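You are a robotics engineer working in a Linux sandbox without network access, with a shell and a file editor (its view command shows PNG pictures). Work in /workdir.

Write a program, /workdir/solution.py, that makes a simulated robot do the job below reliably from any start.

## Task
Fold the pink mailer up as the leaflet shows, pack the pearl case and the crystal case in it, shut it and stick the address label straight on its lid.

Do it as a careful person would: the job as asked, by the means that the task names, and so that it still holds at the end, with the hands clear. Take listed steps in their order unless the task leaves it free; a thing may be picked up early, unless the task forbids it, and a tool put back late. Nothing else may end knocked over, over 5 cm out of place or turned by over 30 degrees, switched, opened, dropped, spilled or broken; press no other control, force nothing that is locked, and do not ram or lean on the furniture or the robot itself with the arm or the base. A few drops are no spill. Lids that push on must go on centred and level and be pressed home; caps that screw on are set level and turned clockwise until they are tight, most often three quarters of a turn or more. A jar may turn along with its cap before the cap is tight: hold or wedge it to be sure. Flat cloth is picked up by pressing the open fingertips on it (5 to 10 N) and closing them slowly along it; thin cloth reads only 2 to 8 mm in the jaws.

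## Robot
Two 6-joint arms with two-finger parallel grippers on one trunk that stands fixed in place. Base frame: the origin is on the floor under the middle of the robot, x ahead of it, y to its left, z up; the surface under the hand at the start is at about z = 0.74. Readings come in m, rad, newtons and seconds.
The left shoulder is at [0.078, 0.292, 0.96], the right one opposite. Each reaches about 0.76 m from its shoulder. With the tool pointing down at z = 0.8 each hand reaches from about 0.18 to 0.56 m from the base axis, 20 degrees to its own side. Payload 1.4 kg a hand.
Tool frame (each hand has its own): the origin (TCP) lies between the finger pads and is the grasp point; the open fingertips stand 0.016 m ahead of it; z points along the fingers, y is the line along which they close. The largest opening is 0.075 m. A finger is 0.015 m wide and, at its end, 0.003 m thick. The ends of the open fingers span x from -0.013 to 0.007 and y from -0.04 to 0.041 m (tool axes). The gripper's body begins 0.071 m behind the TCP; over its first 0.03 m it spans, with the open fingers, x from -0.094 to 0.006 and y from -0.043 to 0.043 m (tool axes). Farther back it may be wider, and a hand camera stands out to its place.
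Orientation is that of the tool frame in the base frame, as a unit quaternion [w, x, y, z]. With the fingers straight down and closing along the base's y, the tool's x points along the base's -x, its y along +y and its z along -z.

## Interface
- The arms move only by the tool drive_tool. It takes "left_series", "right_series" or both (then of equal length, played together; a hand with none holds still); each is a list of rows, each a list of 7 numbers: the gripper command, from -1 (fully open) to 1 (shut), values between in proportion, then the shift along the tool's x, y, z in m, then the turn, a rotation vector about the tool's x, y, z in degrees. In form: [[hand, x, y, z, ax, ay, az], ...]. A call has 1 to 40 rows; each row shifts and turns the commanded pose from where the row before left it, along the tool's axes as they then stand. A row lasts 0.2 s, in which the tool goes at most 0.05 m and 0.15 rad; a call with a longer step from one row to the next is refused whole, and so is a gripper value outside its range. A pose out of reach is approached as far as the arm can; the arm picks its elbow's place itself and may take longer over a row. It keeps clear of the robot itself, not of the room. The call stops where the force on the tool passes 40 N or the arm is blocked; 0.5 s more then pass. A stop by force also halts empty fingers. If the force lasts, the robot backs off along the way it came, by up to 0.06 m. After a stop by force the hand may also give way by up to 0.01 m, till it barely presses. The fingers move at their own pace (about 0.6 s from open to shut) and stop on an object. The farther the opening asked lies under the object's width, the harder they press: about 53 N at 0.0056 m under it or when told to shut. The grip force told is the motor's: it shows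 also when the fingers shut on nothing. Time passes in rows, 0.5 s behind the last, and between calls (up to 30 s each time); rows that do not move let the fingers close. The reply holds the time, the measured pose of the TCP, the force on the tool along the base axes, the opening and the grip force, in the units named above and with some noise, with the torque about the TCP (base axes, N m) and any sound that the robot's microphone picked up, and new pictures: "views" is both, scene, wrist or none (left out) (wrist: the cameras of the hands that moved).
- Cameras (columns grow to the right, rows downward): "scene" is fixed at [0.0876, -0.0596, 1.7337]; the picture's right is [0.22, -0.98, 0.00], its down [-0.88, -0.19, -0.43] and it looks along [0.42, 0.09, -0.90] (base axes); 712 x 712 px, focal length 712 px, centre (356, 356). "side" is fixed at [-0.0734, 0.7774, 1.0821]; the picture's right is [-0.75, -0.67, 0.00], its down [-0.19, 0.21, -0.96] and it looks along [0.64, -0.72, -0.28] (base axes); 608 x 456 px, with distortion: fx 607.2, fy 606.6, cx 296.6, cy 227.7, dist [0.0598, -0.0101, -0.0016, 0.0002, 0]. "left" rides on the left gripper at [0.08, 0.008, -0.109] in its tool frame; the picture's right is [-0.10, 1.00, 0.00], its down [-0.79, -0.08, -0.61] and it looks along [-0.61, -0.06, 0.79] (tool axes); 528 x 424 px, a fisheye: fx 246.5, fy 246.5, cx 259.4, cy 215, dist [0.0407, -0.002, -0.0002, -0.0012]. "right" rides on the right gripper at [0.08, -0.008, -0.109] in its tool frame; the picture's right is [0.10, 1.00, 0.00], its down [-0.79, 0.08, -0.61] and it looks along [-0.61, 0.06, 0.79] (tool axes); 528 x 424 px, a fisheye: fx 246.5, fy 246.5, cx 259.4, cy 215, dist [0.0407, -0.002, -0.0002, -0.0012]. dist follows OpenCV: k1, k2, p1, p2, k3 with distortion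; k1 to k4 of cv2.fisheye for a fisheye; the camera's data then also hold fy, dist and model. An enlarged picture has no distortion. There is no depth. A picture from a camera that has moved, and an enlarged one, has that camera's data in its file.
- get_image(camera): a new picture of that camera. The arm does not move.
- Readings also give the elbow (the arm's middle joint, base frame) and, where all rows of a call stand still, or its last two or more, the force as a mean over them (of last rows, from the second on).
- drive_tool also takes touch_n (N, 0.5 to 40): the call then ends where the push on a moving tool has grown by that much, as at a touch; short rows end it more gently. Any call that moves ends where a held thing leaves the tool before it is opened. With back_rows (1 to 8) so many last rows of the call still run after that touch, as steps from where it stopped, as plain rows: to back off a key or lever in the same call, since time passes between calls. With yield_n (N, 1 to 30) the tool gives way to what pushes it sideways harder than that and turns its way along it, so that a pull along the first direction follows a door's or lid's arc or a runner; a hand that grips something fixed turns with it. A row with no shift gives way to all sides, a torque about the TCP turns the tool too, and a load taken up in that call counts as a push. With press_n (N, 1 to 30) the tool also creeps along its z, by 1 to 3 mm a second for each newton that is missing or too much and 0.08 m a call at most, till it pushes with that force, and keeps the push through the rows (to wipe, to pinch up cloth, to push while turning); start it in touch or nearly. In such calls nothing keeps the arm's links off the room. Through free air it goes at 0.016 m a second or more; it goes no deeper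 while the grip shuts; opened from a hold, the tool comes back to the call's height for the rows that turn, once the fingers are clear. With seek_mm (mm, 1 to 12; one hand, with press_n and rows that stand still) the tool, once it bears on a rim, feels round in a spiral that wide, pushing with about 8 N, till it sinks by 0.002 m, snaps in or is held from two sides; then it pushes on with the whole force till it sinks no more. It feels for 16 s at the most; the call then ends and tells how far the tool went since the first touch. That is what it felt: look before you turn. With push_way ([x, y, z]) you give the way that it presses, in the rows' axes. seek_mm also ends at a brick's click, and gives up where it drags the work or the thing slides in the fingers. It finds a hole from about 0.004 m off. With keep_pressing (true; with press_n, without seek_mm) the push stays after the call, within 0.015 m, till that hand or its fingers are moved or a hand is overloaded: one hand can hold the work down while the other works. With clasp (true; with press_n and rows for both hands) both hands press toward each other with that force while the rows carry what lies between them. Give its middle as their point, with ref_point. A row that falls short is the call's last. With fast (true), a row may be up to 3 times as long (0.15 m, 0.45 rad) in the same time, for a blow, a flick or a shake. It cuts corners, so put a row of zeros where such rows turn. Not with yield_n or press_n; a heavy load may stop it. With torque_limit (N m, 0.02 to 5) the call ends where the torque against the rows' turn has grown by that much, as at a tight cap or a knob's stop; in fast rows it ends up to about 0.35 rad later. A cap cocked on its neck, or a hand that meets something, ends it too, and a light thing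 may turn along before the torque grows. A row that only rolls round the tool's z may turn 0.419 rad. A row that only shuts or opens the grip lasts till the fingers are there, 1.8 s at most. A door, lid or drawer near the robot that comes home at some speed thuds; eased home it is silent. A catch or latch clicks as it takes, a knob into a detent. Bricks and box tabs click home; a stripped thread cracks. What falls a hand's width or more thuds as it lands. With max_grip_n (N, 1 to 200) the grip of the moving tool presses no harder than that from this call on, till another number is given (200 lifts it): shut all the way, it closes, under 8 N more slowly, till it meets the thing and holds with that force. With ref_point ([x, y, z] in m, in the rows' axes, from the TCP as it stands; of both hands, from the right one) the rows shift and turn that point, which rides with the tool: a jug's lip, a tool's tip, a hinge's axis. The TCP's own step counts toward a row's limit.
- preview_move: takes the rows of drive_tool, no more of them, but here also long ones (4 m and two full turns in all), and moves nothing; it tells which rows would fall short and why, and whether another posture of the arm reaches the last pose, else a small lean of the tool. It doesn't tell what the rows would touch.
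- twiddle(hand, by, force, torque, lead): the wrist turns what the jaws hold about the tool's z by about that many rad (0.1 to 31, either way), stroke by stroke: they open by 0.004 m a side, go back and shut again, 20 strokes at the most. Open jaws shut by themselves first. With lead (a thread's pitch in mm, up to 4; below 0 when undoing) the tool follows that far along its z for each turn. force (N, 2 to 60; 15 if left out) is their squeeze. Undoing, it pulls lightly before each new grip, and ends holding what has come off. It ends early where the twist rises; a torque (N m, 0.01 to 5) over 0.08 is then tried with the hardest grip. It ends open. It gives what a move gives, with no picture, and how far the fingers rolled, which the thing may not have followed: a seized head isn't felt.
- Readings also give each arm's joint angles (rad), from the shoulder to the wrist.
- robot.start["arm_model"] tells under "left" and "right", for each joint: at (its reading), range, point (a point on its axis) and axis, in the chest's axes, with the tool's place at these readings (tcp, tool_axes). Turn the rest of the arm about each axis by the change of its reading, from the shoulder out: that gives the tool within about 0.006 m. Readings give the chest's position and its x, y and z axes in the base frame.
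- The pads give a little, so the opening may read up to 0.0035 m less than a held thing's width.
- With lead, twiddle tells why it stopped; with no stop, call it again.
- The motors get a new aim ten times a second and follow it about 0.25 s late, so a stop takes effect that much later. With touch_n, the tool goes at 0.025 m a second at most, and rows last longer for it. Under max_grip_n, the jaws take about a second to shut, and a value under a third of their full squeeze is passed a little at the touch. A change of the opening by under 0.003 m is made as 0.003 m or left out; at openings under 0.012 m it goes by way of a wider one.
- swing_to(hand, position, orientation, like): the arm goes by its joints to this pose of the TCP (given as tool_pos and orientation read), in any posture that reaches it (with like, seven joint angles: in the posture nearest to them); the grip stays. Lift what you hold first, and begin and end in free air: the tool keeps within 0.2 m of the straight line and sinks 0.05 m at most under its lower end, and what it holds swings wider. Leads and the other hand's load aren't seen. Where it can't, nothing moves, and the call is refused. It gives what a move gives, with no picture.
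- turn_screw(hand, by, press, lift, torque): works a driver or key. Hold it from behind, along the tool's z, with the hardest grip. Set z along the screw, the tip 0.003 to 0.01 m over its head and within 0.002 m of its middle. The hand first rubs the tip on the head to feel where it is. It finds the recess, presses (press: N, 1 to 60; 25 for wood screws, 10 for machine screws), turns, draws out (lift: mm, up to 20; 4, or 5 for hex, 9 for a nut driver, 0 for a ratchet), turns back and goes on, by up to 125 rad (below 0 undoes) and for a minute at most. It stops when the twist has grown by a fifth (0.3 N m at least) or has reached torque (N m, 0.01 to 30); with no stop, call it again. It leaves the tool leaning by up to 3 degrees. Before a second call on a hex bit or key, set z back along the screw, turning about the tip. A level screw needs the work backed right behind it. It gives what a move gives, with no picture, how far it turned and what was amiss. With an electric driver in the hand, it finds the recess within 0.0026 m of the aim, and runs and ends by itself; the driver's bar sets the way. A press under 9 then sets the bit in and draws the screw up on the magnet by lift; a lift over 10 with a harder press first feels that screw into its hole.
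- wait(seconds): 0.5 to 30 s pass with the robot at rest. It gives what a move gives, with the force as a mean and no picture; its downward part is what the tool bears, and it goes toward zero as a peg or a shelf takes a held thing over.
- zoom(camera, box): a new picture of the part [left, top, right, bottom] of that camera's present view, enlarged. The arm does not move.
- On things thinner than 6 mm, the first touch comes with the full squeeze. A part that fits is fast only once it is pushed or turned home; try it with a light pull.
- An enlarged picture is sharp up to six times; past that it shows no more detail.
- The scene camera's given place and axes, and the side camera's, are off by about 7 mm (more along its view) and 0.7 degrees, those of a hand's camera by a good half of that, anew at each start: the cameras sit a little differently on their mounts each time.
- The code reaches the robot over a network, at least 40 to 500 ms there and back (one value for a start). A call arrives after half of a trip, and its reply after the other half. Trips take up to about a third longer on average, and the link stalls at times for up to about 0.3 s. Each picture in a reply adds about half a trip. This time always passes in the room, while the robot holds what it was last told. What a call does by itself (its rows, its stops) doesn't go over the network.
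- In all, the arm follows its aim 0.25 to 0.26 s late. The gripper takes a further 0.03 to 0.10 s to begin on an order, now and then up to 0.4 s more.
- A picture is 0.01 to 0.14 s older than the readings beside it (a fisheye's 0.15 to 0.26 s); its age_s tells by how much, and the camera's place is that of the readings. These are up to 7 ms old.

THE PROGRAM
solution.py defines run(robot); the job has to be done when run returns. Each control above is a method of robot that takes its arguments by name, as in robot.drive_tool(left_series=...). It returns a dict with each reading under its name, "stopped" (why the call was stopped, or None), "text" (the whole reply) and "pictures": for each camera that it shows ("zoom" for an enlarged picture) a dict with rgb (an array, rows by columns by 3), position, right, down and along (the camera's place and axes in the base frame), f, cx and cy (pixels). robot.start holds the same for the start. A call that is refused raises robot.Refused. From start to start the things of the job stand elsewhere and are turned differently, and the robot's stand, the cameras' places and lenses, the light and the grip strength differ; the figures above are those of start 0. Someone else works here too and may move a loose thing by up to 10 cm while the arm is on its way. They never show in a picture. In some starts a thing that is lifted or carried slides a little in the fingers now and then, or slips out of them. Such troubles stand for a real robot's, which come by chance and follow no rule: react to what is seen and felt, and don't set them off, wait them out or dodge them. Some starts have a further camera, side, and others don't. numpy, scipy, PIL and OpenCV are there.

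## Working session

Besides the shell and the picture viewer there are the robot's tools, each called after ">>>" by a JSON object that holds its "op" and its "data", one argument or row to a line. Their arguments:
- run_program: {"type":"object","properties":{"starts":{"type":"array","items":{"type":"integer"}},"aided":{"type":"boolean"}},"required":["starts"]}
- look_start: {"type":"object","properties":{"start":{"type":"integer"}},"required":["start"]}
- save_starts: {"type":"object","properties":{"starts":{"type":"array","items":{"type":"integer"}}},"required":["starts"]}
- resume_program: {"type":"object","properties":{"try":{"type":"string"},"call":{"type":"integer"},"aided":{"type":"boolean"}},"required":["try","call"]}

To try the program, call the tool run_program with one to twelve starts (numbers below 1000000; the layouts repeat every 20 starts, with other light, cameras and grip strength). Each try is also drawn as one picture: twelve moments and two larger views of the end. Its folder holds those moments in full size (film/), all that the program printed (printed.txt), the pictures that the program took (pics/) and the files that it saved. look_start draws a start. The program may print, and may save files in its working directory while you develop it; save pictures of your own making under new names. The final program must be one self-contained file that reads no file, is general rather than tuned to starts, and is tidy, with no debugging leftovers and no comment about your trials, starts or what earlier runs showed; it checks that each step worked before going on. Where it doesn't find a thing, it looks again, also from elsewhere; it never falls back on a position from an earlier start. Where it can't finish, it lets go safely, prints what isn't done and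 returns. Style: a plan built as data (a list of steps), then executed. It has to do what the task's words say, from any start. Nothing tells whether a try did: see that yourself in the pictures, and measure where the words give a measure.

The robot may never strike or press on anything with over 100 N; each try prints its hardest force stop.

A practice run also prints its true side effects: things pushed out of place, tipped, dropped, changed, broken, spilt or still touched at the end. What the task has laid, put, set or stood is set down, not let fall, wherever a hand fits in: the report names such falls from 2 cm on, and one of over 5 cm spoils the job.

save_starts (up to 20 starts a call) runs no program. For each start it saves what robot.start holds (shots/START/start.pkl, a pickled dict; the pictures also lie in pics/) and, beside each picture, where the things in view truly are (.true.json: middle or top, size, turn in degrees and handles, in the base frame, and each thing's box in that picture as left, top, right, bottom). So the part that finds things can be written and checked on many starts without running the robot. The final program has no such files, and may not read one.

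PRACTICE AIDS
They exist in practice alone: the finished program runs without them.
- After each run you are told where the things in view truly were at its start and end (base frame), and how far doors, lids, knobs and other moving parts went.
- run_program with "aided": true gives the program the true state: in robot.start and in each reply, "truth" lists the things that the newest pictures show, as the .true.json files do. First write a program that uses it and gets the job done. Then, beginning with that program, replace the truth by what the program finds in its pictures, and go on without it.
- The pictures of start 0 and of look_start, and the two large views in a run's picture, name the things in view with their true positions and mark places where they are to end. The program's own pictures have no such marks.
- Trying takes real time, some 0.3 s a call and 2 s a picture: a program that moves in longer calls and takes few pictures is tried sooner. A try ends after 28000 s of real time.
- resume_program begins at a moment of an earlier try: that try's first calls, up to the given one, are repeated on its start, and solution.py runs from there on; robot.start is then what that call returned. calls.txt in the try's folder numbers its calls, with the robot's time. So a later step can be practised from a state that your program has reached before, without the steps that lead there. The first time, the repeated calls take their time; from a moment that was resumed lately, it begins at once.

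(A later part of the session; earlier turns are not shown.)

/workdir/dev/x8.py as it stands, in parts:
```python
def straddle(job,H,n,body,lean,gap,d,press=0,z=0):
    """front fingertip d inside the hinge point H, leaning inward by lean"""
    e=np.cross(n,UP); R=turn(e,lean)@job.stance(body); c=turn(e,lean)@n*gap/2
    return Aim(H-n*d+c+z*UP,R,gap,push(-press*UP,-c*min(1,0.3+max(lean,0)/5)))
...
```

```bash
cd /workdir/dev && cat a_core.py b_rig.py
```

```text
"""Fold the pink mailer, pack the two cases in it, shut it and label it."""
import re
from collections import namedtuple

import cv2
import numpy as np
from scipy.optimize import least_squares
from scipy.spatial.transform import Rotation

HANDS = ('left', 'right')
TABLE = 0.74
UP = np.array([0.0, 0.0, 1.0])
DOWN = np.diag([-1.0, 1.0, -1.0])
TIP = np.array([0.001, 0.0, 0.016])         # middle of the fingers' ends, tool frame
OPENING = 0.075
GIVE = (0.017, 0.04, 0.085, 0.137)          # sag of shoulder, elbow and wrist joints, rad per m of the hand's overhang
SERVO = 1 / np.array([300, 300, 300, 16, 16, 10])                   # how far a joint's reading gives, rad per N m
FLEX = np.array([0.0017, 0.0017, 0.004, 0.0085, 0.0137, 0.0137])    # and how far it gives unread


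class Trouble(Exception):
    """A step that could not be done."""


# ---------------------------------------------------------------- small geometry

def rot(vector):
    return cv2.Rodrigues(np.asarray(vector, float))[0]


def rotvec(matrix):
    return Rotation.from_matrix(matrix).as_rotvec()


def turn(axis, degrees):
    return rot(np.radians(degrees) * np.asarray(axis, float))


def unit(vector):
    vector = np.asarray(vector, float)
    return vector / (np.linalg.norm(vector, axis=-1, keepdims=True) + 1e-12)


def heading(degrees):
    return np.array([np.cos(np.radians(degrees)), np.sin(np.radians(degrees)), 0.0])


def wrap(degrees, period=360.0):
    return (degrees + period / 2) % period - period / 2


def stance(body, tilt=0.0, lean=0.0):
    """Fingers down with the gripper's body toward `body`, then its back end tilted toward `lean`."""
    return turn(heading(lean + 90), tilt) @ turn(UP, body) @ DOWN


def orthonormal(matrix):
    u, _, v = np.linalg.svd(matrix)
    return u @ v


# ---------------------------------------------------------------- arms

class Arm:
    """Closed-form kinematics of one arm, with the joint offsets found by calibration.

    A posture is (azimuth, upper arm's slope, forearm's slope, wrist's slope, side tilt, roll).
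    """

    def __init__(self, model, chest):
        used = [0, 1, 3, 4, 5, 6]
        points = np.array(model['point'])[used] + chest
        axes = unit(np.array(model['axis'])[used])
        tool = orthonormal(np.array(model['tool_axes']).T)
        tcp = np.array(model['tcp']) + chest
        self.foot = np.r_[points[0, :2], points[1, 2]]
        wrist = points[5] + axes[5] * ((points[4] - points[5]) @ axes[5])
        self.lengths = np.linalg.norm(np.diff([self.foot, *points[1:4], wrist], axis=0), axis=1)
        self.hand = tool.T @ (tcp + tool @ TIP - wrist)
        self.home = self.posture(tcp + tool @ TIP, tool)
        across = heading(np.degrees(self.home[0]) + 90)
        pitch = -np.sign(axes[1:4] @ across)
        slopes = np.diag([np.sign(axes[0, 2]), 0, 0, 0, 0, np.sign(axes[5] @ tool[:, 2])])
        slopes[1:4, 1:4] = np.tril(np.ones((3, 3))) * pitch
        tilted = turn(axes[4], 1.0) @ tool
        slopes[4, 4] = np.sign(self.posture(wrist + tilted @ self.hand, tilted)[4] - self.home[4])
        self.to_joints = np.linalg.inv(slopes)
        self.at = np.array(model['at'])[used]
        self.range = np.array(model['range'])[used]
        self.offsets, self.lean = np.zeros(6), np.eye(3)
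        self.stated = self.mount = None     # the hand camera's place and axes in the tool frame: as given, as found

    def chain(self, posture):
        """Shoulder, elbow, wrist joint, wrist centre, fingertip, and the tool's axes."""
        g = np.asarray(posture, float)
        c, s = np.cos(g)[..., None], np.sin(g)[..., None]
        out = np.concatenate([c[..., 0, :], s[..., 0, :], 0 * c[..., 0, :]], -1)
        across = np.cross(UP, out)
        points = [self.foot + self.lengths[0] * out]
        for i in (1, 2, 3):
            along = c[..., i, :] * out + s[..., i, :] * UP
            points.append(points[-1] + self.lengths[i] * along)
        z = c[..., 4, :] * along + s[..., 4, :] * across
        x0 = s[..., 3, :] * out - c[..., 3, :] * UP
        x = c[..., 5, :] * x0 + s[..., 5, :] * np.cross(z, x0)
        axes = np.stack([x, np.cross(z, x), z], -1)
        return points + [points[-1] + axes @ self.hand], axes

    def pose(self, posture):
        points, axes = self.chain(posture)
        return points[-1], axes

    def posture(self, tip, axes):
        """The posture for a fingertip pose; NaN where the arm is too short."""
        wrist = tip - axes @ self.hand - self.foot
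        out = unit(wrist * [1, 1, 0])
        z = axes[..., 2]
        slope = np.arctan2(z[..., 2], (z * out).sum(-1))
        tilt = np.arcsin(np.clip((z * np.cross(UP, out)).sum(-1), -1, 1))
        x0 = np.sin(slope)[..., None] * out - np.cos(slope)[..., None] * UP
        roll = np.arctan2((axes[..., 0] * np.cross(z, x0)).sum(-1), (axes[..., 0] * x0).sum(-1))
        r0, upper, fore, link = self.lengths
        r = (wrist * out).sum(-1) - r0 - link * np.cos(slope)
        h = wrist[..., 2] - link * np.sin(slope)
        d = np.hypot(r, h)
        with np.errstate(invalid='ignore'):
            first = np.arctan2(h, r) + np.arccos((upper ** 2 + d ** 2 - fore ** 2) / (2 * upper * d))
            second = np.arctan2(h, r) - np.arccos((fore ** 2 + d ** 2 - upper ** 2) / (2 * fore * d))
        return np.stack([np.arctan2(out[..., 1], out[..., 0]), first, second, slope, tilt, roll], -1)

    def margin(self, tip, axes):
        """How far (rad) the joints are from their ends at this true pose; negative if out of reach."""
        joints = self.at + (self.read_at(tip, axes) - self.home) @ self.to_joints.T
        room = np.minimum(joints - self.range[:, 0], self.range[:, 1] - joints)
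        return np.nan_to_num(room, nan=-1.0).min(-1)

    def error(self, posture):
        """How far the true posture is from the one read: the offsets, and the sag under the hand's weight."""
        points, axes = self.chain(posture)
        centre = points[-1] + axes @ [-0.01, 0, -0.11]
        out = unit((points[0] - self.foot) * [1, 1, 0])
        pitch = np.cumsum([-give * ((centre - points[i]) * out).sum(-1) for i, give in enumerate(GIVE[:3])], 0)
        side = GIVE[3] * np.cross(centre - points[3], -UP) * np.cross(unit(points[3] - points[2]), np.cross(UP, out))
        return self.offsets + np.stack([0 * pitch[0], *pitch, side.sum(-1), 0 * pitch[0]], -1)

    def pose_at(self, posture):
        """The true fingertip pose when this posture is read."""
        tip, axes = self.pose(posture + self.error(posture))
        return self.foot + (tip - self.foot) @ self.lean.T, self.lean @ axes

    def read_at(self, tip, axes):
        """The posture that is read at this true fingertip pose."""
        posture = self.posture(self.foot + (tip - self.foot) @ self.lean, self.lean.T @ axes)
        return posture - self.error(posture - self.error(posture))

    def give(self, posture, push, softness):
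        """How far the posture gives when the fingertip pushes with this force and torque."""
        (tip, axes), (tips, turned) = self.pose(posture), self.pose(posture + 1e-5 * np.eye(6))
        slopes = np.c_[tips - tip, rotvec(turned @ axes.T)] / 1e-5
        to_posture = np.linalg.inv(self.to_joints)
        return to_posture @ (softness * (to_posture.T @ slopes @ push))

    def true(self, tip, axes):
        return self.pose_at(self.posture(tip, axes))

    def tool_under(self, view):
        """The fingertip pose that was read when this hand's camera took the view."""
        axes = view.axes @ self.stated[1].T
        return view.position - axes @ self.stated[0], axes

    def correct(self, view):
        """Put this hand's view where the camera truly was."""
        tip, axes = self.true(*self.tool_under(view))
        view.position, view.axes = tip + axes @ self.mount[0], axes @ self.mount[1]
        return view


# ---------------------------------------------------------------- cameras

class View:
    """A picture with its camera's pose and lens."""

    def __init__(self, picture):
        self.rgb = picture['rgb']
        self.position = np.array(picture['position'], float)
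        self.axes = orthonormal(np.array([picture['right'], picture['down'], picture['along']], float).T)
        self.focal = np.array([picture['f'], picture.get('fy', picture['f'])], float)
        self.centre = np.array([picture['cx'], picture['cy']], float)
        self.model = picture.get('model')
        self.dist = picture.get('dist')

    def lens(self, local):
        """Pixels of points that are given in the camera's frame."""
        if self.model == 'fisheye':
            radius = np.hypot(local[..., 0], local[..., 1])
            angle = np.arctan2(radius, local[..., 2])
            bent = angle * (1 + sum(k * angle ** (2 * i + 2) for i, k in enumerate(self.dist)))
            flat = local[..., :2] * (bent / np.maximum(radius, 1e-9))[..., None]
        else:
            flat = local[..., :2] / np.maximum(local[..., 2:], 1e-3)
            if self.model:
                k1, k2, p1, p2, k3 = self.dist
                a, b = flat[..., 0], flat[..., 1]
                r2 = np.minimum(a * a + b * b, 1.5)
                gain = 1 + k1 * r2 + k2 * r2 ** 2 + k3 * r2 ** 3
                flat = np.stack([a * gain + 2 * p1 * a * b + p2 * (r2 + 2 * a * a),
                                 b * gain + p1 * (r2 + 2 * b * b) + 2 * p2 * a * b], -1)
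        return flat * self.focal + self.centre

    def project(self, points):
        return self.lens((np.asarray(points) - self.position) @ self.axes)

    def sample(self, image, pixels):
        flat = np.clip(pixels - 0.5, -9, 9999).astype(np.float32)
        return cv2.remap(image, flat[..., 0], flat[..., 1], cv2.INTER_LINEAR, borderValue=0)

    def inside(self, pixels, border=4):
        size = np.array(self.rgb.shape[1::-1])
        return ((pixels > border) & (pixels < size - border)).all(-1)

    def plan(self, centre, half, pixel, height):
        """The picture as seen from straight above on a level plane; rows go along x, columns along y."""
        steps = np.arange(-half, half + pixel / 2, pixel)
        grid = np.stack(np.broadcast_arrays(centre[0] + steps[:, None], centre[1] + steps[None], height), -1)
        return self.sample(self.rgb, self.project(grid)), grid


# ---------------------------------------------------------------- moving the arms

Aim = namedtuple('Aim', 'tip axes gap push', defaults=(None,) * 4)
FREE = np.zeros(6)


def push(force, lever=(0, 0, 0)):
    """Force and torque at the fingertips' middle for a force that acts this far from it."""
    return np.r_[force, np.cross(lever, force)]


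class Rig:
    """Moves the fingertips through true poses and keeps track of the commands."""

    def __init__(self, robot):
        self.robot = robot
        self.reading = {}
        self.note(robot.start)
        chest = np.array([0.0, 0.0, robot.start['chest position'][2]])
        self.arms = {h: Arm(robot.start['arm_model'][h], chest) for h in HANDS}
        self.aim, self.command, self.trim, self.adrift = {}, {}, {}, set()
        for h, arm in self.arms.items():
            view, (tip, axes) = View(robot.start['pictures'][h]), self.read(h)
            arm.stated = arm.mount = (axes.T @ (view.position - tip), axes.T @ view.axes)
            self.restart(h, self.gap(h))

    def note(self, reply):
        self.reading.update({k: v for k, v in reply.items() if k != 'pictures'})
        return reply

    def restart(self, hand, gap):
        """Take the hand's present pose as its aim, as the robot does after a stop."""
        self.command[hand], self.trim[hand] = self.read(hand), np.zeros(6)
        self.aim[hand] = Aim(*self.where(hand), gap, FREE)
        self.adrift.add(hand)

    def read(self, hand):
        w, x, y, z = self.reading[hand + '_orientation']
        axes = Rotation.from_quat([x, y, z, w]).as_matrix()
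        return np.array(self.reading[hand + '_tool_pos']) + axes @ TIP, axes

    def where(self, hand):
        return self.arms[hand].true(*self.read(hand))

    def gap(self, hand):
        return self.reading[hand + '_finger_gap']

    def force(self, hand):
        return np.array(self.reading[hand + '_ft_force'])

    def sweep(self, frames, step, swing):
        """One aim a row for each hand that the frames name."""
        hands = [h for h in HANDS if any(h in frame for frame in frames)]
        now = {h: self.aim[h] for h in hands}
        tracks = {h: [] for h in hands}
        for frame in frames:
            goals = {h: Aim(*(old if new is None else new for old, new in zip(now[h], Aim(*frame.get(h, ())))))
                     for h in hands}
            legs = {h: (goal.tip - now[h].tip, rotvec(goal.axes @ now[h].axes.T), goal.push - now[h].push)
                    for h, goal in goals.items()}
            count = int(np.ceil(max([frame.get('rows', 1)] + [
                np.linalg.norm(part) / most - 1e-6
                for leg in legs.values() for part, most in zip(leg, (frame.get('step', step), swing, 6.0))])))
            for h, (shift, spin, rise) in legs.items():
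                tracks[h] += [Aim(now[h].tip + shift * t, rot(spin * t) @ now[h].axes, goals[h].gap, now[h].push + rise * t)
                              for t in np.arange(1, count + 1) / count]
            now = goals
        return tracks

    def play(self, frames, step=0.03, swing=0.11, rest=0, carrying=False, **options):
        """Run key frames, each {hand: Aim}; what is None or left out stays as it is. Returns why it stopped early."""
        tracks = self.sweep(list(frames) + ([{'rows': rest}] if rest else []), step, swing)
        for h, track in tracks.items():
            if self.arms[h].margin(np.array([t.tip for t in track]), np.array([t.axes for t in track])).min() < 0.004:
                raise Trouble(f'a pose lies out of the {h} arm\'s reach')
        while any(tracks.values()):
            before = dict(self.aim)
            series = {h + '_series': self.rows(h, track[:40]) for h, track in tracks.items()}
            reply = self.note(self.robot.drive_tool(**series, **options))
            stop = reply['stopped'] or ('approached as far as' in reply['text'] and 'fell short')
            if not stop:
                tracks = {h: track[40:] for h, track in tracks.items()}
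                continue
            for h in HANDS if reply['stopped'] else [h for h in tracks if h + ' hand out of reach' in reply['text']]:
                self.restart(h, self.aim[h].gap)
            row = re.search(r'stopped in row (\d+)', reply['text'])
            if carrying or not row or 'held thing left' not in reply['text']:
                return stop
            done, count = int(row[1]), max(map(len, tracks.values()))
            tracks = {h: ([before[h]] + tracks.get(h, [before[h]] * count))[done - 1:] for h in HANDS}
        return None

    def settle(self, *hands, within=0.0006):
        """Make up for what the joints' friction leaves of the last move."""
        for _ in range(3):
            off = [h for h in hands if np.linalg.norm(self.where(h)[0] - self.aim[h].tip) > within]
            if not off:
                return
            for h in off:
                arm = self.arms[h]
                lag = arm.read_at(*self.aim[h][:2]) - arm.posture(*self.read(h))
                self.trim[h] = np.clip(self.trim[h] + lag, -0.04, 0.04)
            self.play([{h: Aim() for h in off}], rest=2)

    def arc(self, hand, tip, axes):
        """Poses on the way to a pose when all joints turn evenly."""
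        arm = self.arms[hand]
        begin, end = arm.posture(*self.aim[hand][:2]), arm.posture(np.asarray(tip, float), axes)
        if np.isnan(end).any():
            raise Trouble(f'a pose lies out of the {hand} arm\'s reach')
        count = int(np.abs(end - begin).max() / 0.09) + 1
        return list(zip(*arm.pose(begin + np.linspace(0, 1, count + 1)[1:, None] * (end - begin))))

    def travel(self, goals, rest=0):
        """Swing hands through free air to their aims."""
        ways = {h: [Aim(*pose, Aim(*goal).gap, FREE) for pose in self.arc(h, *goal[:2])] for h, goal in goals.items()}
        frames = [{h: way[i] for h, way in ways.items() if i < len(way)} for i in range(max(map(len, ways.values())))]
        self.trim.update({h: np.zeros(6) for h in goals})
        stop = self.play(frames, step=0.04, swing=0.12, rest=rest)
        if stop:
            raise Trouble(f'a hand was held up on its way: {stop}')
        for h in self.adrift & set(goals):
            self.anchor(h)

    def anchor(self, hand):
        """Give the hand its present command anew as an absolute pose, since a stop leaves it unknown."""
        tip, axes = self.command[hand]
        x, y, z, w = Rotation.from_matrix(axes).as_quat().tolist()
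        self.note(self.robot.swing_to(hand=hand, position=(tip - axes @ TIP).tolist(), orientation=[w, x, y, z],
                                      like=list(self.reading[hand + '_joint angles'])))
        self.adrift.discard(hand)

    def rows(self, hand, track):
        arm, rows = self.arms[hand], []
        for aim in track:
            posture = arm.read_at(aim.tip, aim.axes)
            tip, axes = arm.pose(posture + self.trim[hand] + arm.give(posture, aim.push, SERVO + FLEX))
            old_tip, old_axes = self.command[hand]
            shift = old_axes.T @ (tip - axes @ TIP - old_tip + old_axes @ TIP)
            grip = np.clip(1 - 2 * aim.gap / OPENING, -1, 1)
            rows.append([float(v) for v in (grip, *shift, *np.degrees(rotvec(old_axes.T @ axes)))])
            self.command[hand], self.aim[hand] = (tip, axes), aim
        return rows

    def picture(self, camera):
        return View(self.robot.get_image(camera=camera)['pictures'][camera])

    def enlarge(self, camera, pixel, half):
        box = [int(round(v)) for v in (*(pixel - half), *(pixel + half))]
        return View(self.robot.zoom(camera=camera, box=box)['pictures']['zoom'])
```

```bash
cd /workdir/dev && cat e_card.py p_job.py y_dev.py bld dry lg mont
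```

```text
# ---------------------------------------------------------------- the mailer as hinged panels

def cut_panels():
    """Each panel's parent, a point on its crease, the way it runs from there when flat, and its outline (mm)."""
    def band(half, near, far):
        return [(-half, near), (half, near), (half, far), (-half, far)]

    def both(half):
        return [tuple(p) for p in mirrored(half) * 1000]

    panels = {'base': (None, (0, 0), (0, 0), band(92, -52.4, 52.4)),
              'front': ('base', (0, -52.4), (0, -1), both(NOTCH + [(89.4, -106.3), (89.4, -52.4)])),
              'back': ('base', (0, 52.4), (0, 1), band(89.4, 52.4, 106.4)),
              'lid': ('back', (0, 106.4), (0, 1), band(82.4, 106.4, 207.3)),
              'tuck': ('lid', (0, 207.3), (0, 1), both(TUCK))}
    parts = [('front ear', 'front', 89.4, [(x, -y) for x, y in EAR]), ('back ear', 'back', 89.4, EAR),
             ('wing', 'lid', 82.4, WING), ('outer', 'base', 92, [(92, -53), (146.6, -53), (146.6, 53), (92, 53)]),
             ('top', 'outer', 146.6, [(146.6, -49.7), (152.4, -49.7), (152.4, 49.7), (146.6, 49.7)]),
             ('inner', 'top', 152.4, [(152.4, -49.7), (204.7, -46.6), (204.7, 46.6), (152.4, 49.7)])]
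    for side, way in (('left', -1), ('right', 1)):
        for name, parent, crease, outline in parts:
            panels[f'{side} {name}'] = (parent if parent in panels else f'{side} {parent}', (way * crease, 0), (way, 0),
                                        [(way * x, y) for x, y in outline])
    return panels


PANELS = cut_panels()
PIVOT = 0.8     # height of the creases' axes over the table, mm


def fold(angles):
    """Turn and shift (mm) that take each panel from the flat blank to its place at these crease angles."""
    moves = {'base': (np.eye(3), np.zeros(3))}
    for name, (parent, crease, way, _) in list(PANELS.items())[1:]:
        spin, point = turn(np.cross([*way, 0], UP), angles.get(name, 0.0)), np.array([*crease, PIVOT])
        axes, shift = moves[parent]
        moves[name] = (axes @ spin, axes @ (point - spin @ point) + shift)
    return moves


def on_panel(name, point, angles):
    """Where a point of the flat blank (mm) lies when it is folded."""
    axes, shift = fold(angles)[name]
    return axes @ point + shift


# ---------------------------------------------------------------- the job

class Job:
    """What is known about the robot and the things."""

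    def __init__(self, robot):
        self.rig = Rig(robot)
        self.fixed = {name: None for name in robot.start['pictures'] if name not in HANDS}
        self.pose = None

    def at(self, x, y, z=0.0):
        """A point given in mm in the mailer's frame."""
        origin, axes = placed(self.pose)
        return origin + axes @ np.array([x, y, z]) / 1000

    def aim(self, point, axes, gap=0.0, finger=(0, 0, 0), force=(0, 0, 0)):
        """An aim given in the mailer's frame and in mm; with `finger`, the point is for the fingertip on that side."""
        frame = placed(self.pose)[1]
        offset = frame @ axes[:, 1] * np.sign(axes[:, 1] @ finger) * gap / 2000
        return Aim(self.at(*point) - offset, frame @ axes, gap / 1000, push(frame @ force, offset))


def pointing(body, tilt=0.0, lean=0.0):
    """A stance in the mailer's frame; its directions are counted from the mailer's y, toward its left."""
    return stance(body + 90, tilt, lean + 90)

# ================================================================ dev harness
import pickle, os, traceback, sys, base64, zlib
np.set_printoptions(precision=4,suppress=True,linewidth=220)
SHOW=['.']; _LOG=[None]; _P=[None]
def log(*a):
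    if _LOG[0] is None: _LOG[0]=open('log.txt','a')
    print(f'[{_P[0].n if _P[0] else 0}]',*a,file=_LOG[0],flush=True)
class Proxy:
    def __init__(s,r,n=0): s.r=r; s.n=n; s.start=r.start; s.Refused=r.Refused; s.T={}; s.last=r.start; s.eat(r.start)
    def eat(s,rep):
        s.T={t['name'].replace('pink mailer ',''):t for t in rep.get('truth',[])}; s.last=rep
    def __getattr__(s,k):
        f=getattr(s.r,k)
        def g(**kw):
            s.n+=1; rep=f(**kw); s.eat(rep)
            extra=[l for l in rep['text'].split('\n') if l and not l.startswith(('left_','right_','time','chest','left joints','right joints','stops so far'))]
            if k=='drive_tool' and (extra or rep['stopped']): log('  !!',str(extra)[:200])
            return rep
        return g
def short(n): return ''.join(w[0] for w in n.split())
def truth(tag=''):
    T=_P[0].T; m=T.get('pink mailer')
    log('   T',tag,m and (m['centre'],m['yaw'],m['tilt']),' '.join(f"{short(n)}={t['now']:.0f}" for n,t in sorted(T.items()) if 'now' in t and abs(t['now'])>0.5))
def state(job,hand,tag=''):
    o,a=placed(job.pose); p,R=job.rig.where(hand); c=job.rig.aim[hand].tip
    log('   S',tag,hand,'at',np.round(a.T@(p-o)*1000,1),'aim',np.round(a.T@(c-o)*1000,1),'F',np.round(a.T@job.rig.force(hand),1),'gap',job.rig.reading[hand+'_finger_gap'])
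def both(job,tag=''):
    o,a=placed(job.pose); T=_P[0].T; m=T.get('pink mailer'); out=[]
    for h in HANDS:
        p,R=job.rig.where(h); f=lambda v,n=0:','.join(f'{x:.{n}f}' for x in v)
        if np.linalg.norm(p-o)<0.33: out.append(f"{h[0].upper()} {f(a.T@(p-o)*1000)} e {f(a.T@(p-job.rig.aim[h].tip)*1000)} F {f(a.T@job.rig.force(h),1)} g{job.rig.gap(h)*1000:.0f}")
    log(tag,'|',' | '.join(out),'|',m and f"box {f(a.T@(np.array(m['centre'])-o)*1000)} {m['yaw']-job.pose[2]:.0f} t{m['tilt']}",' '.join(f"{short(n)}={t['now']:.0f}" for n,t in sorted(T.items()) if 'now' in t and abs(t['now'])>1.5 and re.search(SHOW[0],short(n))))
def cheat(job):
    if globals().get('DRY'): return
    m=_P[0].T['pink mailer']; job.pose=np.array([*m['centre'][:2],m['yaw']])
def peek(job,point=(0,0,30),half=0.13,cam='side'):
    o,a=placed(job.pose); P=o+a@np.array(point)/1000; v=job.dev_cams[cam]
    return job.rig.enlarge(cam,v.project(P),half*v.focal[0]/np.linalg.norm(P-v.position))
def dump(job,i):
    r=job.rig.robot; job.rig.robot=None
    pickle.dump((job.__dict__|{'rig':job.rig.__dict__|{'arms':{h:a.__dict__ for h,a in job.rig.arms.items()},'aim':{h:tuple(a) for h,a in job.rig.aim.items()}},'dev_cams':{k:v.__dict__|{'rgb':v.rgb[:1,:1]} for k,v in job.dev_cams.items()}},i,r.n),open(f'ck_{i:02d}.pkl','wb')); job.rig.robot=r
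def make(cls,d): o=cls.__new__(cls); o.__dict__.update(d); return o
REC=[]
_play=Rig.play
def _rec(s,*a,**k):
    r=_play(s,*a,**k)
    for h in HANDS: REC.append((h,s.arms[h].posture(*s.command[h]),s.arms[h].posture(*s.read(h)),s.force(h),k.get('rest',0),_P[0].n))
    return r
Rig.play=_rec
def run(robot):
    first=0
    if RESUME:
        d,first,n=pickle.loads(zlib.decompress(base64.b64decode(RESUME))); _P[0]=robot=Proxy(robot,n)
        job=make(Job,d); job.rig=make(Rig,d['rig']); job.rig.arms={h:make(Arm,a) for h,a in d['rig']['arms'].items()}; job.rig.robot=robot; job.rig.__dict__.setdefault('adrift',set(HANDS)); job.rig.aim={h:Aim(*a) for h,a in job.rig.aim.items()}
        job.dev_cams={k:make(View,v) for k,v in d['dev_cams'].items()}
    else:
        _P[0]=robot=Proxy(robot); job=Job(robot); job.dev_cams={k:View(p) for k,p in robot.start['pictures'].items()}
    try:
        for i,(name,fn,*args) in enumerate(PLAN):
            if i<first: continue
            if i>=STOP: break
            log('=== step',i,name); fn(job,*args); truth('end'); dump(job,i+1)
    except Exception:
        t=traceback.format_exc().split('\n'); log('Traceback',' < '.join(l.strip()[18:] for l in t[::-1] if l.startswith('  File'))[:150],t[-2])
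    pickle.dump(REC,open('rec.pkl','wb'))
#!/usr/bin/env python3
"""bld [-r RUN STEP] [-s STOP] extra.py ... : build dev solution from parts ([a-x]_*.py) + extras; prints the resume call"""
import sys,glob,os,pickle,base64,zlib,py_compile,re
os.chdir('/workdir/dev'); a=sys.argv[1:]; res='None'; stop=99
while a and a[0] in('-r','-s'):
    if a[0]=='-r':
        run=glob.glob('/workdir/runs/'+a[1]+'*')[0]; raw=open(f'{run}/ck_{int(a[2]):02d}.pkl','rb').read(); res=repr(base64.b64encode(zlib.compress(raw)).decode())
        print('resume: try',os.path.basename(run),'call',pickle.loads(raw)[2]); a=a[3:]
    else: stop=int(a[1]); a=a[2:]
parts=[f for f in sorted(glob.glob('[a-s]_*.py'))]
src=''.join(open(f).read() for f in parts+['y_dev.py']+a)+f'\nSTOP={stop}\nRESUME={res}\n'
compile(src,'solution.py','exec'); open('/workdir/solution.py','w').write(src); print('built',len(src))
#!/usr/bin/env python3
"""dry [layout]: run solution.py (built with -r) against a mock robot that tracks perfectly"""
import sys,os,pickle,copy,json,glob,numpy as np,zlib,base64
from scipy.spatial.transform import Rotation as Ro
os.makedirs('/tmp/dry',exist_ok=True); os.chdir('/tmp/dry'); os.system('rm -f /tmp/dry/*')
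G={'__name__':'sol'}; exec(compile(open('/workdir/solution.py').read(),'solution.py','exec'),G)
L=int(sys.argv[1]) if len(sys.argv)>1 else 15
S=pickle.load(open(f'/workdir/shots/{L}/start.pkl','rb'))
class M:
    class Refused(Exception): pass
    def __init__(s):
        s.start=dict(S); s.r={k:v for k,v in S.items() if k!='pictures'}
        if G['RESUME']: s.r.update(pickle.loads(zlib.decompress(base64.b64decode(G['RESUME'])))[0]['rig']['reading'])
        s.r['truth']=[dict(name='pink mailer',centre=[0.27,0.02,0.74],yaw=-90,tilt=0)]
    def rep(s,**k): return dict(s.r,text='',stopped=None,**k)
    def drive_tool(s,**k):
        for h in('left','right'):
            if h+'_series' not in k: continue
            w,x,y,z=s.r[h+'_orientation']; R=Ro.from_quat([x,y,z,w]).as_matrix(); p=np.array(s.r[h+'_tool_pos'])
            assert len(k[h+'_series'])<=40
            for row in k[h+'_series']:
                assert np.linalg.norm(row[1:4])<=0.05 and np.linalg.norm(row[4:])<=8.59,row
                p=p+R@row[1:4]; R=R@Ro.from_rotvec(row[4:],degrees=True).as_matrix()
            x,y,z,w=Ro.from_matrix(R).as_quat(); s.r[h+'_orientation']=[w,x,y,z]; s.r[h+'_tool_pos']=list(p); s.r[h+'_finger_gap']=(1-row[0])*0.0375
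        return s.rep(pictures={})
    def get_image(s,camera): return s.rep(pictures={camera:S['pictures'][camera]})
    def zoom(s,camera,box): return s.rep(pictures={'zoom':S['pictures'][camera]})
    def swing_to(s,hand,position,orientation,like=None): s.r[hand+'_orientation']=orientation; s.r[hand+'_tool_pos']=position; return s.rep()
    def wait(s,seconds): return s.rep()
    def preview_move(s,**k): return s.rep()
G['DRY']=True
G['run'](M()); t=open('log.txt').read(); print(t[t.index('Traceback'):][-900:] if 'Traceback' in t else 'dry ok'); 
#!/bin/bash
# lg [RUN] : print log of newest (or named) run
d=$( [ -n "$1" ] && ls -d /workdir/runs/$1* | head -1 || ls -dt /workdir/runs/* | head -1); echo $d; cut -c1-${W:-230} $d/log.txt
#!/usr/bin/env python3
"""mont RUN cols size n1 n2 ... : montage of pictures by call number (RUN '-' = newest) -> view/m.png"""
import sys,glob,cv2,numpy as np,os
run=sys.argv[1]
run=sorted(glob.glob('/workdir/runs/*'),key=os.path.getmtime)[-1] if run=='-' else glob.glob('/workdir/runs/'+run+'*')[0]
cols,size=int(sys.argv[2]),int(sys.argv[3]); fs=[]
for a in sys.argv[4:]:
    fs+=sorted(glob.glob(f'{run}/pics/{int(a):03d}_*.png') if a.isdigit() else (glob.glob(f'{run}/pics/*{a}*.png') or glob.glob(f'{run}/{a}*.png') or glob.glob(f'{run}/{a}*.jpg')))
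ims=[]
for f in fs:
    im=cv2.imread(f); k=size/im.shape[1]; im=cv2.resize(im,None,fx=k,fy=k,interpolation=cv2.INTER_AREA)
    im=im[:,:size]
    cv2.putText(im,os.path.basename(f)[:-4],(3,14),0,0.45,(0,255,255),1); ims.append(im)
rows=[]
for i in range(0,len(ims),cols):
    r=ims[i:i+cols]; H=max(x.shape[0] for x in r); R=np.zeros((H,size*cols,3),np.uint8)
    for j,x in enumerate(r): R[:x.shape[0],j*size:j*size+x.shape[1]]=x
    rows.append(R)
cv2.imwrite('/workdir/view/m.png',np.vstack(rows)); print(run,len(ims))
```

>>> {"op": "resume_program", "data": {
  "try": "037_start15",
  "call": 204,
  "aided": true
}}

```text
start 15: the program ran to its end; ended at 646 s after 47 calls; force stops 1, the hardest at 44 N; side effects: parcel right inner is still touched; parcel left inner is still touched; picture: runs/040_start15/film.png
truly, at the start (base frame, m): pink mailer middle [0.354, 0.019, 0.741], turned -81.0 degrees; pearl case middle [0.572, 0.284, 0.748], turned 77.0 degrees; pink mailer inside top [0.358, 0.019, 0.742], turned -81.0 degrees; crystal case middle [0.456, 0.288, 0.748], turned 117.0 degrees; address label middle [0.562, -0.215, 0.815], turned -54.0 degrees; pink mailer right front ear middle [0.294, -0.104, 0.741], turned to -0.0 degrees (shut 90.0, open 0.0); pink mailer right outer wall middle [0.372, -0.1, 0.741], turned to -0.0 degrees (shut 90.0, open 0.0); pink mailer right wall top middle [0.377, -0.129, 0.741], turned to 0.0 degrees (shut 90.0, open 0.0); pink mailer right inner wall middle [0.382, -0.158, 0.741], turned to 0.0 degrees (shut 90.0, open 0.0); pink mailer front wall middle [0.276, 0.006, 0.741], turned to 0.0 degrees (shut 90.0, open 0.0); pink mailer right back ear middle [0.448, -0.08, 0.741], turned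 to 0.0 degrees (shut 90.0, open 0.0); pink mailer back wall middle [0.433, 0.031, 0.741], turned to -0.0 degrees (shut 90.0, open 0.0); pink mailer left inner wall middle [0.327, 0.196, 0.741], turned to 0.0 degrees (shut 90.0, open 0.0); pink mailer left wall top middle [0.331, 0.166, 0.741], turned to 0.0 degrees (shut 90.0, open 0.0); pink mailer left outer wall middle [0.336, 0.137, 0.741], turned to -0.0 degrees (shut 90.0, open 0.0); pink mailer right lid wing middle [0.527, -0.058, 0.741], turned to 0.0 degrees (shut 90.0, open 0.0)
truly, at the end (base frame, m): pink mailer middle [0.393, -0.004, 0.741], turned -94.0 degrees; pearl case middle [0.572, 0.284, 0.748], turned 77.0 degrees; pink mailer inside top [0.397, -0.004, 0.742], turned -94.0 degrees; crystal case middle [0.456, 0.288, 0.748], turned 117.0 degrees; address label middle [0.562, -0.215, 0.815], turned -54.0 degrees; pink mailer left outer wall middle [0.4, 0.089, 0.769], turned to 88.8 degrees (shut 90.0, open 0.0); pink mailer left inner wall middle [0.399, 0.073, 0.776], turned to 111.3 degrees (shut 90.0, open 0.0); pink mailer right outer wall middle [0.387, -0.096, 0.769], turned to 89.1 degrees (shut 90.0, open 0.0); pink mailer right inner wall middle [0.388, -0.082, 0.776], turned to 114.1 degrees (shut 90.0, open 0.0); pink mailer right front ear middle [0.355, -0.091, 0.769], turned to 89.5 degrees (shut 90.0, open 0.0); pink mailer right wall top middle [0.387, -0.094, 0.798], turned to 42.9 degrees (shut 90.0, open 0.0); pink mailer left wall top middle [0.4, 0.087, 0.798], turned to 42.7 degrees (shut 90.0, open 0.0); pink mailer left front ear middle [0.367, 0.088, 0.769], turned to 89.3 degrees (shut 90.0, open 0.0); pink mailer left back ear middle [0.433, 0.083, 0.77], turned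 to 89.2 degrees (shut 90.0, open 0.0); pink mailer right back ear middle [0.42, -0.095, 0.77], turned to 89.3 degrees (shut 90.0, open 0.0); pink mailer front wall middle [0.338, 0.0, 0.768], turned to 83.3 degrees (shut 90.0, open 0.0)
truly, parts that move: pink mailer right front ear turns from 90 (shut) to 0 (open) degrees: -0 at the start, -0 to 97.3 on the way, 89.5 at the end; pink mailer right outer wall turns from 90 (shut) to 0 (open) degrees: -0 at the start, -0 to 90.6 on the way, 89.1 at the end; pink mailer right wall top turns from 90 (shut) to 0 (open) degrees: 0 at the start, 0 to 57 on the way, 42.9 at the end; pink mailer right inner wall turns from 90 (shut) to 0 (open) degrees: 0 at the start, 0 to 137 on the way, 114.1 at the end; pink mailer front wall turns from 90 (shut) to 0 (open) degrees: 0 at the start, 0 to 84.4 on the way, 83.3 at the end; pink mailer right back ear turns from 90 (shut) to 0 (open) degrees: 0 at the start, 0 to 93.6 on the way, 89.3 at the end; pink mailer back wall turns from 90 (shut) to 0 (open) degrees: -0 at the start, -0 to 89.5 on the way, 89.1 at the end; pink mailer left inner wall turns from 90 (shut) to 0 (open) degrees: 0 at the start, 0 to 136.7 on the way, 111.3 at the end
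```

```bash
cd /workdir/dev && W=210 ./lg | grep -v ' T end' | cut -c1-210; ./mont - 2 500 zoom
```

```text
/workdir/runs/040_start15
[204] === step 10 side
[206] behind | L -210,-0,7 e -0,-0,-0 F -0.3,1.3,1.0 g0 | R 90,28,20 e 1,-3,-1 F 0.6,-1.0,7.5 g2 | box 0,0,1 0 t0 liw=21 riw=19
[207] up | L -94,1,61 e 1,1,2 F -0.3,-0.6,0.7 g53 | R 91,28,20 e 1,-3,-2 F -0.4,-0.4,7.2 g2 | box 0,0,1 0 t0 liw=40 low=90 lwt=8
[208] over | L -84,2,50 e 1,2,7 F -0.5,-0.9,4.3 g36 | R 91,28,19 e 1,-3,-2 F -0.0,0.4,6.8 g2 | box 0,0,1 1 t0 liw=59 low=90 lwt=14
[209] touch | L -87,2,38 e -2,2,1 F -0.1,0.9,4.1 g40 | R 91,28,19 e 1,-3,-2 F -0.4,-0.6,8.4 g2 | box 0,0,1 1 t0 liw=102 low=89 lwt=15
[210] press | L -86,1,30 e -1,1,-1 F 0.6,2.4,8.3 g46 | R 91,28,19 e 1,-3,-2 F -1.0,0.1,6.9 g2 | box 0,0,1 1 t0 liw=109 low=85 lwt=14
[211] press | L -86,0,24 e -2,0,-2 F 0.1,1.8,14.8 g52 | R 91,28,19 e 1,-3,-2 F -1.0,-0.6,6.9 g2 | box 0,-1,1 1 t0 liw=112 low=85 lwt=13
[213] held | L -86,0,24 e -2,0,-2 F 0.1,1.8,14.8 g52 | R 91,28,19 e 1,-3,-2 F -1.0,-0.6,6.9 g2 | box 0,-1,1 1 t0 liw=115 low=84 lwt=12
[214] off | L -83,1,33 e 0,1,1 F -1.1,0.7,-0.9 g47 | R 91,28,19 e 1,-3,-2 F 0.3,0.1,7.9 g2 | box 0,-1,1 1 t0 liw=110 low=80 lwt=9
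[215]   !! ['stopped in row 3 (left hand): the held thing left the tool; the commanded pose is now the measured one']
[216]   !! ['stopped in row 8 (left hand): the held thing left the tool; the commanded pose is now the measured one']
[217] down | L -76,2,33 e 3,2,3 F 0.4,-0.7,0.5 g32 | R 92,29,19 e 3,-2,-2 F 1.0,0.2,9.0 g2 | box 5,1,1 1 t0 liw=124 low=87 lwt=9
[218] down | L -78,2,29 e 3,2,2 F 0.3,0.3,0.1 g25 | R 92,29,19 e 3,-2,-2 F 0.4,-0.1,7.8 g2 | box 5,0,1 1 t0 liw=137 low=90 lwt=10
[219] down | L -81,1,29 e 5,1,1 F 1.3,1.0,0.3 g15 | R 92,29,19 e 3,-2,-2 F 1.0,-1.0,7.5 g2 | box 5,-1,1 2 t0 liw=132 low=90 lwt=30
[220] slide | L -84,1,28 e 5,1,2 F 0.9,-0.0,-0.6 g10 | R 92,29,19 e 2,-2,-2 F 0.9,-0.1,8.4 g2 | box 5,0,1 1 t0 liw=128 low=90 lwt=45
[221] slide | L -86,3,24 e 3,3,3 F 0.9,-4.0,7.5 g8 | R 92,29,19 e 2,-2,-2 F 0.6,0.4,6.3 g2 | box 5,0,1 1 t0 liw=126 low=91 lwt=52
[222] slide | L -86,3,22 e 3,3,6 F -1.0,-9.6,20.6 g7 | R 92,29,19 e 2,-2,-2 F 1.4,0.2,7.7 g2 | box 5,0,1 1 t0 liw=122 low=90 lwt=57
[223] slide | L -86,6,20 e 3,6,9 F -2.3,-9.8,26.2 g7 | R 92,29,19 e 3,-2,-2 F -0.0,2.0,7.4 g2 | box 4,1,1 0 t0 liw=122 low=90 lwt=58
[225] hold | L -86,5,19 e 3,5,7 F -1.4,-6.5,24.5 g7 | R 92,29,19 e 3,-2,-2 F 2.4,-0.6,8.5 g2 | box 4,1,1 0 t0 liw=121 low=90 lwt=58
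[225] === step 11 swap
[226] swapped | L -86,6,19 e 3,6,7 F -1.0,-7.4,25.0 g7 | R 89,-27,90 e -0,-3,-4 F -0.9,0.2,-0.8 g16 | box 4,1,1 0 t0 liw=121 low=90 lwt=58
[226] === step 12 side
[229] behind | L -90,5,19 e 3,6,7 F -0.8,-7.2,22.8 g7 | R 210,0,7 e -0,0,-0 F -0.1,-0.5,0.9 g0 | box -0,1,1 0 t0 liw=121 low=90 lwt=58 riw=19
[230] up | L -90,5,19 e 3,7,7 F -0.7,-5.7,22.1 g7 | R 94,0,61 e -0,0,2 F 0.4,-1.5,1.0 g53 | box 1,1,1 0 t0 liw=121 low=90 lwt=59 riw=42 row=90 rwt=8
[231] over | L -90,6,19 e 2,7,7 F -0.7,-5.8,21.7 g7 | R 85,3,49 e -1,3,6 F 3.2,-0.1,5.1 g36 | box -0,2,1 0 t0 liw=121 low=90 lwt=58 riw=66 row=90 rwt=14
[232] touch | L -90,6,19 e 2,7,7 F -0.8,-5.3,21.4 g7 | R 87,3,39 e 2,3,2 F 0.1,0.8,3.2 g40 | box -0,2,1 0 t0 liw=121 low=90 lwt=58 riw=100 row=90 rwt=16
[233] press | L -90,6,19 e 3,7,7 F -1.2,-7.0,23.4 g7 | R 87,1,30 e 2,1,-1 F 0.2,1.3,8.9 g46 | box -0,2,1 0 t0 liw=121 low=90 lwt=59 riw=109 row=85 rwt=15
[234] press | L -90,6,19 e 3,7,7 F -1.1,-5.5,21.5 g7 | R 85,-2,23 e 1,-2,-3 F -0.3,1.4,13.1 g51 | box -0,2,1 0 t0 liw=121 low=90 lwt=59 riw=110 row=85 rwt=14
[236] held | L -90,6,19 e 3,7,7 F -1.1,-5.5,21.5 g7 | R 85,-2,23 e 1,-2,-3 F -0.3,1.4,13.1 g51 | box -0,2,1 0 t0 liw=121 low=90 lwt=59 riw=114 row=83 rwt=14
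[237] off | L -90,7,19 e 3,8,7 F -0.3,-5.0,21.2 g7 | R 84,0,31 e 1,0,0 F 2.4,-0.4,1.5 g46 | box -0,2,1 0 t0 liw=121 low=90 lwt=59 riw=112 row=80 rwt=9
[238]   !! ['stopped in row 8 (right hand): the held thing left the tool; the commanded pose is now the measured one']
[239] down | L -92,9,19 e 1,11,7 F -1.0,-5.2,19.3 g7 | R 79,2,31 e 0,2,1 F 1.1,1.2,0.1 g34 | box -1,5,1 0 t0 liw=121 low=90 lwt=58 riw=124 row=87 rwt=10
[240] down | L -91,9,19 e 2,10,7 F -1.3,-2.8,18.3 g7 | R 81,1,28 e -1,1,1 F 1.4,0.1,0.8 g24 | box -1,5,1 0 t0 liw=121 low=90 lwt=58 riw=137 row=90 rwt=11
[241]   !! ['stopped in row 4 (right hand): the held thing left the tool; the commanded pose is now the measured one']
[242] down | L -91,10,19 e 2,11,7 F -0.9,-2.1,15.0 g7 | R 84,2,29 e -1,2,1 F 0.8,-0.4,0.1 g15 | box -1,6,2 0 t0 liw=121 low=90 lwt=58 riw=132 row=90 rwt=31
[243]   !! ['stopped in row 4 (right hand): the held thing left the tool; the commanded pose is now the measured one']
[244] slide | L -90,10,19 e 3,11,7 F -0.3,0.7,14.0 g7 | R 88,2,27 e -1,2,1 F -0.6,0.9,1.2 g9 | box -0,7,1 0 t0 liw=122 low=90 lwt=58 riw=128 row=91 rwt=48
[245] slide | L -90,10,19 e 3,11,7 F 0.1,-0.2,12.2 g7 | R 89,2,26 e 0,2,5 F 0.3,-1.5,10.8 g6 | box -0,7,1 0 t0 liw=122 low=90 lwt=58 riw=124 row=90 rwt=55
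[246] slide | L -90,10,19 e 3,11,7 F -0.5,0.2,11.7 g7 | R 91,3,24 e 2,3,8 F 4.3,-8.6,26.6 g7 | box -0,7,1 0 t0 liw=122 low=90 lwt=58 riw=123 row=90 rwt=56
[247] slide | L -90,10,19 e 3,11,7 F 0.2,1.2,11.7 g7 | R 92,2,20 e 3,2,9 F 4.7,-11.8,32.8 g7 | box -0,7,1 0 t0 liw=122 low=90 lwt=58 riw=123 row=90 rwt=56
[249] hold | L -90,10,19 e 3,11,7 F -0.1,1.2,11.4 g7 | R 92,2,20 e 3,2,8 F 4.7,-11.0,36.2 g7 | box -0,7,1 0 t0 liw=122 low=90 lwt=58 riw=123 row=90 rwt=57
[249] === step 13 free
[250]   !! ['stopped in row 2 (right hand): the force on the tool passed its limit at 44 N (the readings are from after the stop); the commanded pose is now the measured one']
[250] open | L -88,12,20 e 0,0,0 F -0.2,1.3,-0.1 g40 | R 90,6,26 e 0,0,0 F 1.9,-2.3,13.1 g7 | box -2,9,1 0 t0 liw=112 low=88 lwt=43 riw=122 row=90 rwt=57
[251] open | L -88,12,20 e -0,0,-0 F -0.1,-0.3,0.0 g40 | R 90,5,22 e 0,-2,-3 F -0.3,0.3,2.3 g40 | box -2,9,1 0 t0 liw=111 low=89 lwt=43 riw=114 row=89 rwt=43
/workdir/runs/040_start15 5
```

View /workdir/view/m.png

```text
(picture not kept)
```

```bash
cd /workdir/dev
cat off.py clr.py; cat t_r2.py
```

```text
import glob,pickle,os
os.chdir('/workdir/dev')
exec(''.join(open(f).read() for f in sorted(glob.glob('[a-s]_*.py'))))
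np.set_printoptions(precision=4,suppress=True,linewidth=220)
def log(*a): print(*a)
S0=pickle.load(open('/workdir/shots/0/start.pkl','rb'))
ARMS={h:Arm(S0['arm_model'][h],np.array([0,0,0.96])) for h in HANDS}
# offline clearance tool
from scipy.spatial import cKDTree
def _box(x,y,z,s=6):
    g=[np.linspace(a,b,max(2,int(abs(b-a)/s)+1)) for a,b in(x,y,z)]; P=np.stack(np.meshgrid(*g,indexing='ij'),-1); m=np.ones(P.shape[:3],bool); m[1:-1,1:-1,1:-1]=False; return P[m]
def _cyl(a,b,r,s=7):
    a,b=np.array(a,float),np.array(b,float); d=unit(b-a); u=unit(np.cross(d,[0.3,0.5,0.8])); v=np.cross(d,u); t=np.linspace(0,6.283,int(6.283*r/s)+3)[:,None]; ring=np.cos(t)*u+np.sin(t)*v
    return np.vstack([p+r*ring for p in np.linspace(a,b,int(np.linalg.norm(b-a)/s)+2)]+[p+q*r*ring for p in(a,b) for q in(0.3,0.65)])
def hand_cloud(h,aim):
    g=aim.gap*500; f=[]
    for z in np.arange(0,88,3.0):
        x0=np.interp(z,[0,52,72,90],[-5,-55,-93,-93]); t=np.interp(z,[0,25,45,72,90],[2,7,14,26,27])
        for s in(-1,1): f+=[(x,s*(g+y),-z) for x in np.linspace(x0,7,int((7-x0)/5)+2) for y in((0,t) if z<72 else (0,min(t,max(43-g,8))))]
    f=np.array(f); P={'tip':f[f[:,2]>-30],'fin':f[f[:,2]<=-30],'plate':_box((-93,6),(-43,43),(-108,-88)),'motor':_cyl((-43,0,-105),(-43,0,-210),28),
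      'cam':np.vstack([_cyl((-10,0,-138),(80,0,-138),6),_box((73,97),(-12+8*SIGN[h],12+8*SIGN[h]),(-147,-120))])}
    P={k:aim.tip+v@aim.axes.T/1000 for k,v in P.items()}
    pts,_=ARMS[h].chain(ARMS[h].posture(aim.tip,aim.axes))
    if not np.isnan(pts[1]).any():
        ax=unit(np.cross(np.cross(UP,unit((pts[0]-ARMS[h].foot)*[1,1,0])),pts[3]-pts[2])); ax*=np.sign(ax@(pts[3]-pts[1])+1e-9)
        P['wrist']=np.vstack([_cyl(pts[3]*1000,(pts[3]+ax*0.1)*1000,33),_cyl(pts[3]*1000,pts[2]*1000,36)])/1000; P['fore']=_cyl(pts[2]*1000,pts[1]*1000,36,12)/1000
    return P
_FL={}
for n,(_,_,_,o) in PANELS.items():
    o=np.array(o,np.float32); g=np.stack(np.meshgrid(*[np.linspace(a,b,int((b-a)/2.5)+2) for a,b in zip(o.min(0),o.max(0))]),-1).reshape(-1,2)
    _FL[n]=np.array([(*p,0.8) for p in g if cv2.pointPolygonTest(o,(float(p[0]),float(p[1])),True)>-0.1])
BEAM=cKDTree(np.vstack([_box((50,170),(-430,430),(800,885),8),_box((0,90),(-200,200),(885,1150),10)])/1000)
def clear(pose,aims,angles,skip=()):
    """{what: mm}; skip = panels that fingers may touch"""
    o,a=placed(pose); M=fold(angles); out={}; C={h:hand_cloud(h,m) for h,m in aims.items()}
    T={n:cKDTree(o+(p@M[n][0].T+M[n][1])@a.T/1000) for n,p in _FL.items()}
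    for h,parts in C.items():
        out[h[0]+':reach']=ARMS[h].margin(aims[h].tip,aims[h].axes)*100
        for k,p in parts.items():
            out[f'{h[0]}:{k}-beam']=BEAM.query(p,distance_upper_bound=0.06)[0].min()*1000-15
            if k!='tip': out[f'{h[0]}:{k}-table']=(p[:,2].min()-TABLE)*1000
            for n,t in T.items():
                if not(k in('tip','fin') and (n in skip or (h,n) in skip)): out[f'{h[0]}:{k}-{n}']=t.query(p,distance_upper_bound=0.04)[0].min()*1000
    if len(C)==2:
        for k,p in C['left'].items():
            t=cKDTree(p)
            for j,q in C['right'].items(): out[f'{k}-{j}']=t.query(q,distance_upper_bound=0.07)[0].min()*1000-15
    return out
def worst(seq,lim=14,n=7):
    W={}
    for i,c in enumerate(seq):
        for k,v in c.items():
            if v<W.get(k,(lim,))[0]: W[k]=(v,i)
    return '  '.join(f'{k} {v:.0f}@{i}' for k,(v,i) in sorted(W.items(),key=lambda t:t[1])[:n]) or 'clear'
exec(open('off.py').read())
job=Job.__new__(Job)
for yb in (0,0.04,0.08):
  for xb in (0.34,0.355,0.37):
    job.pose=np.array([xb,yb,-90]); out=[]
    for a in(20,25,30,35,40,45,50):
        H=np.array([-60,-50,1.6]); n=np.array([0,-1,0]); R=turn(np.cross(n,UP),a)@pointing(-90)
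        m=job.aim(H,R,55,-n); out.append(ARMS['left'].margin(m.tip,m.axes))
    print(yb,xb,np.round(out,2))
```

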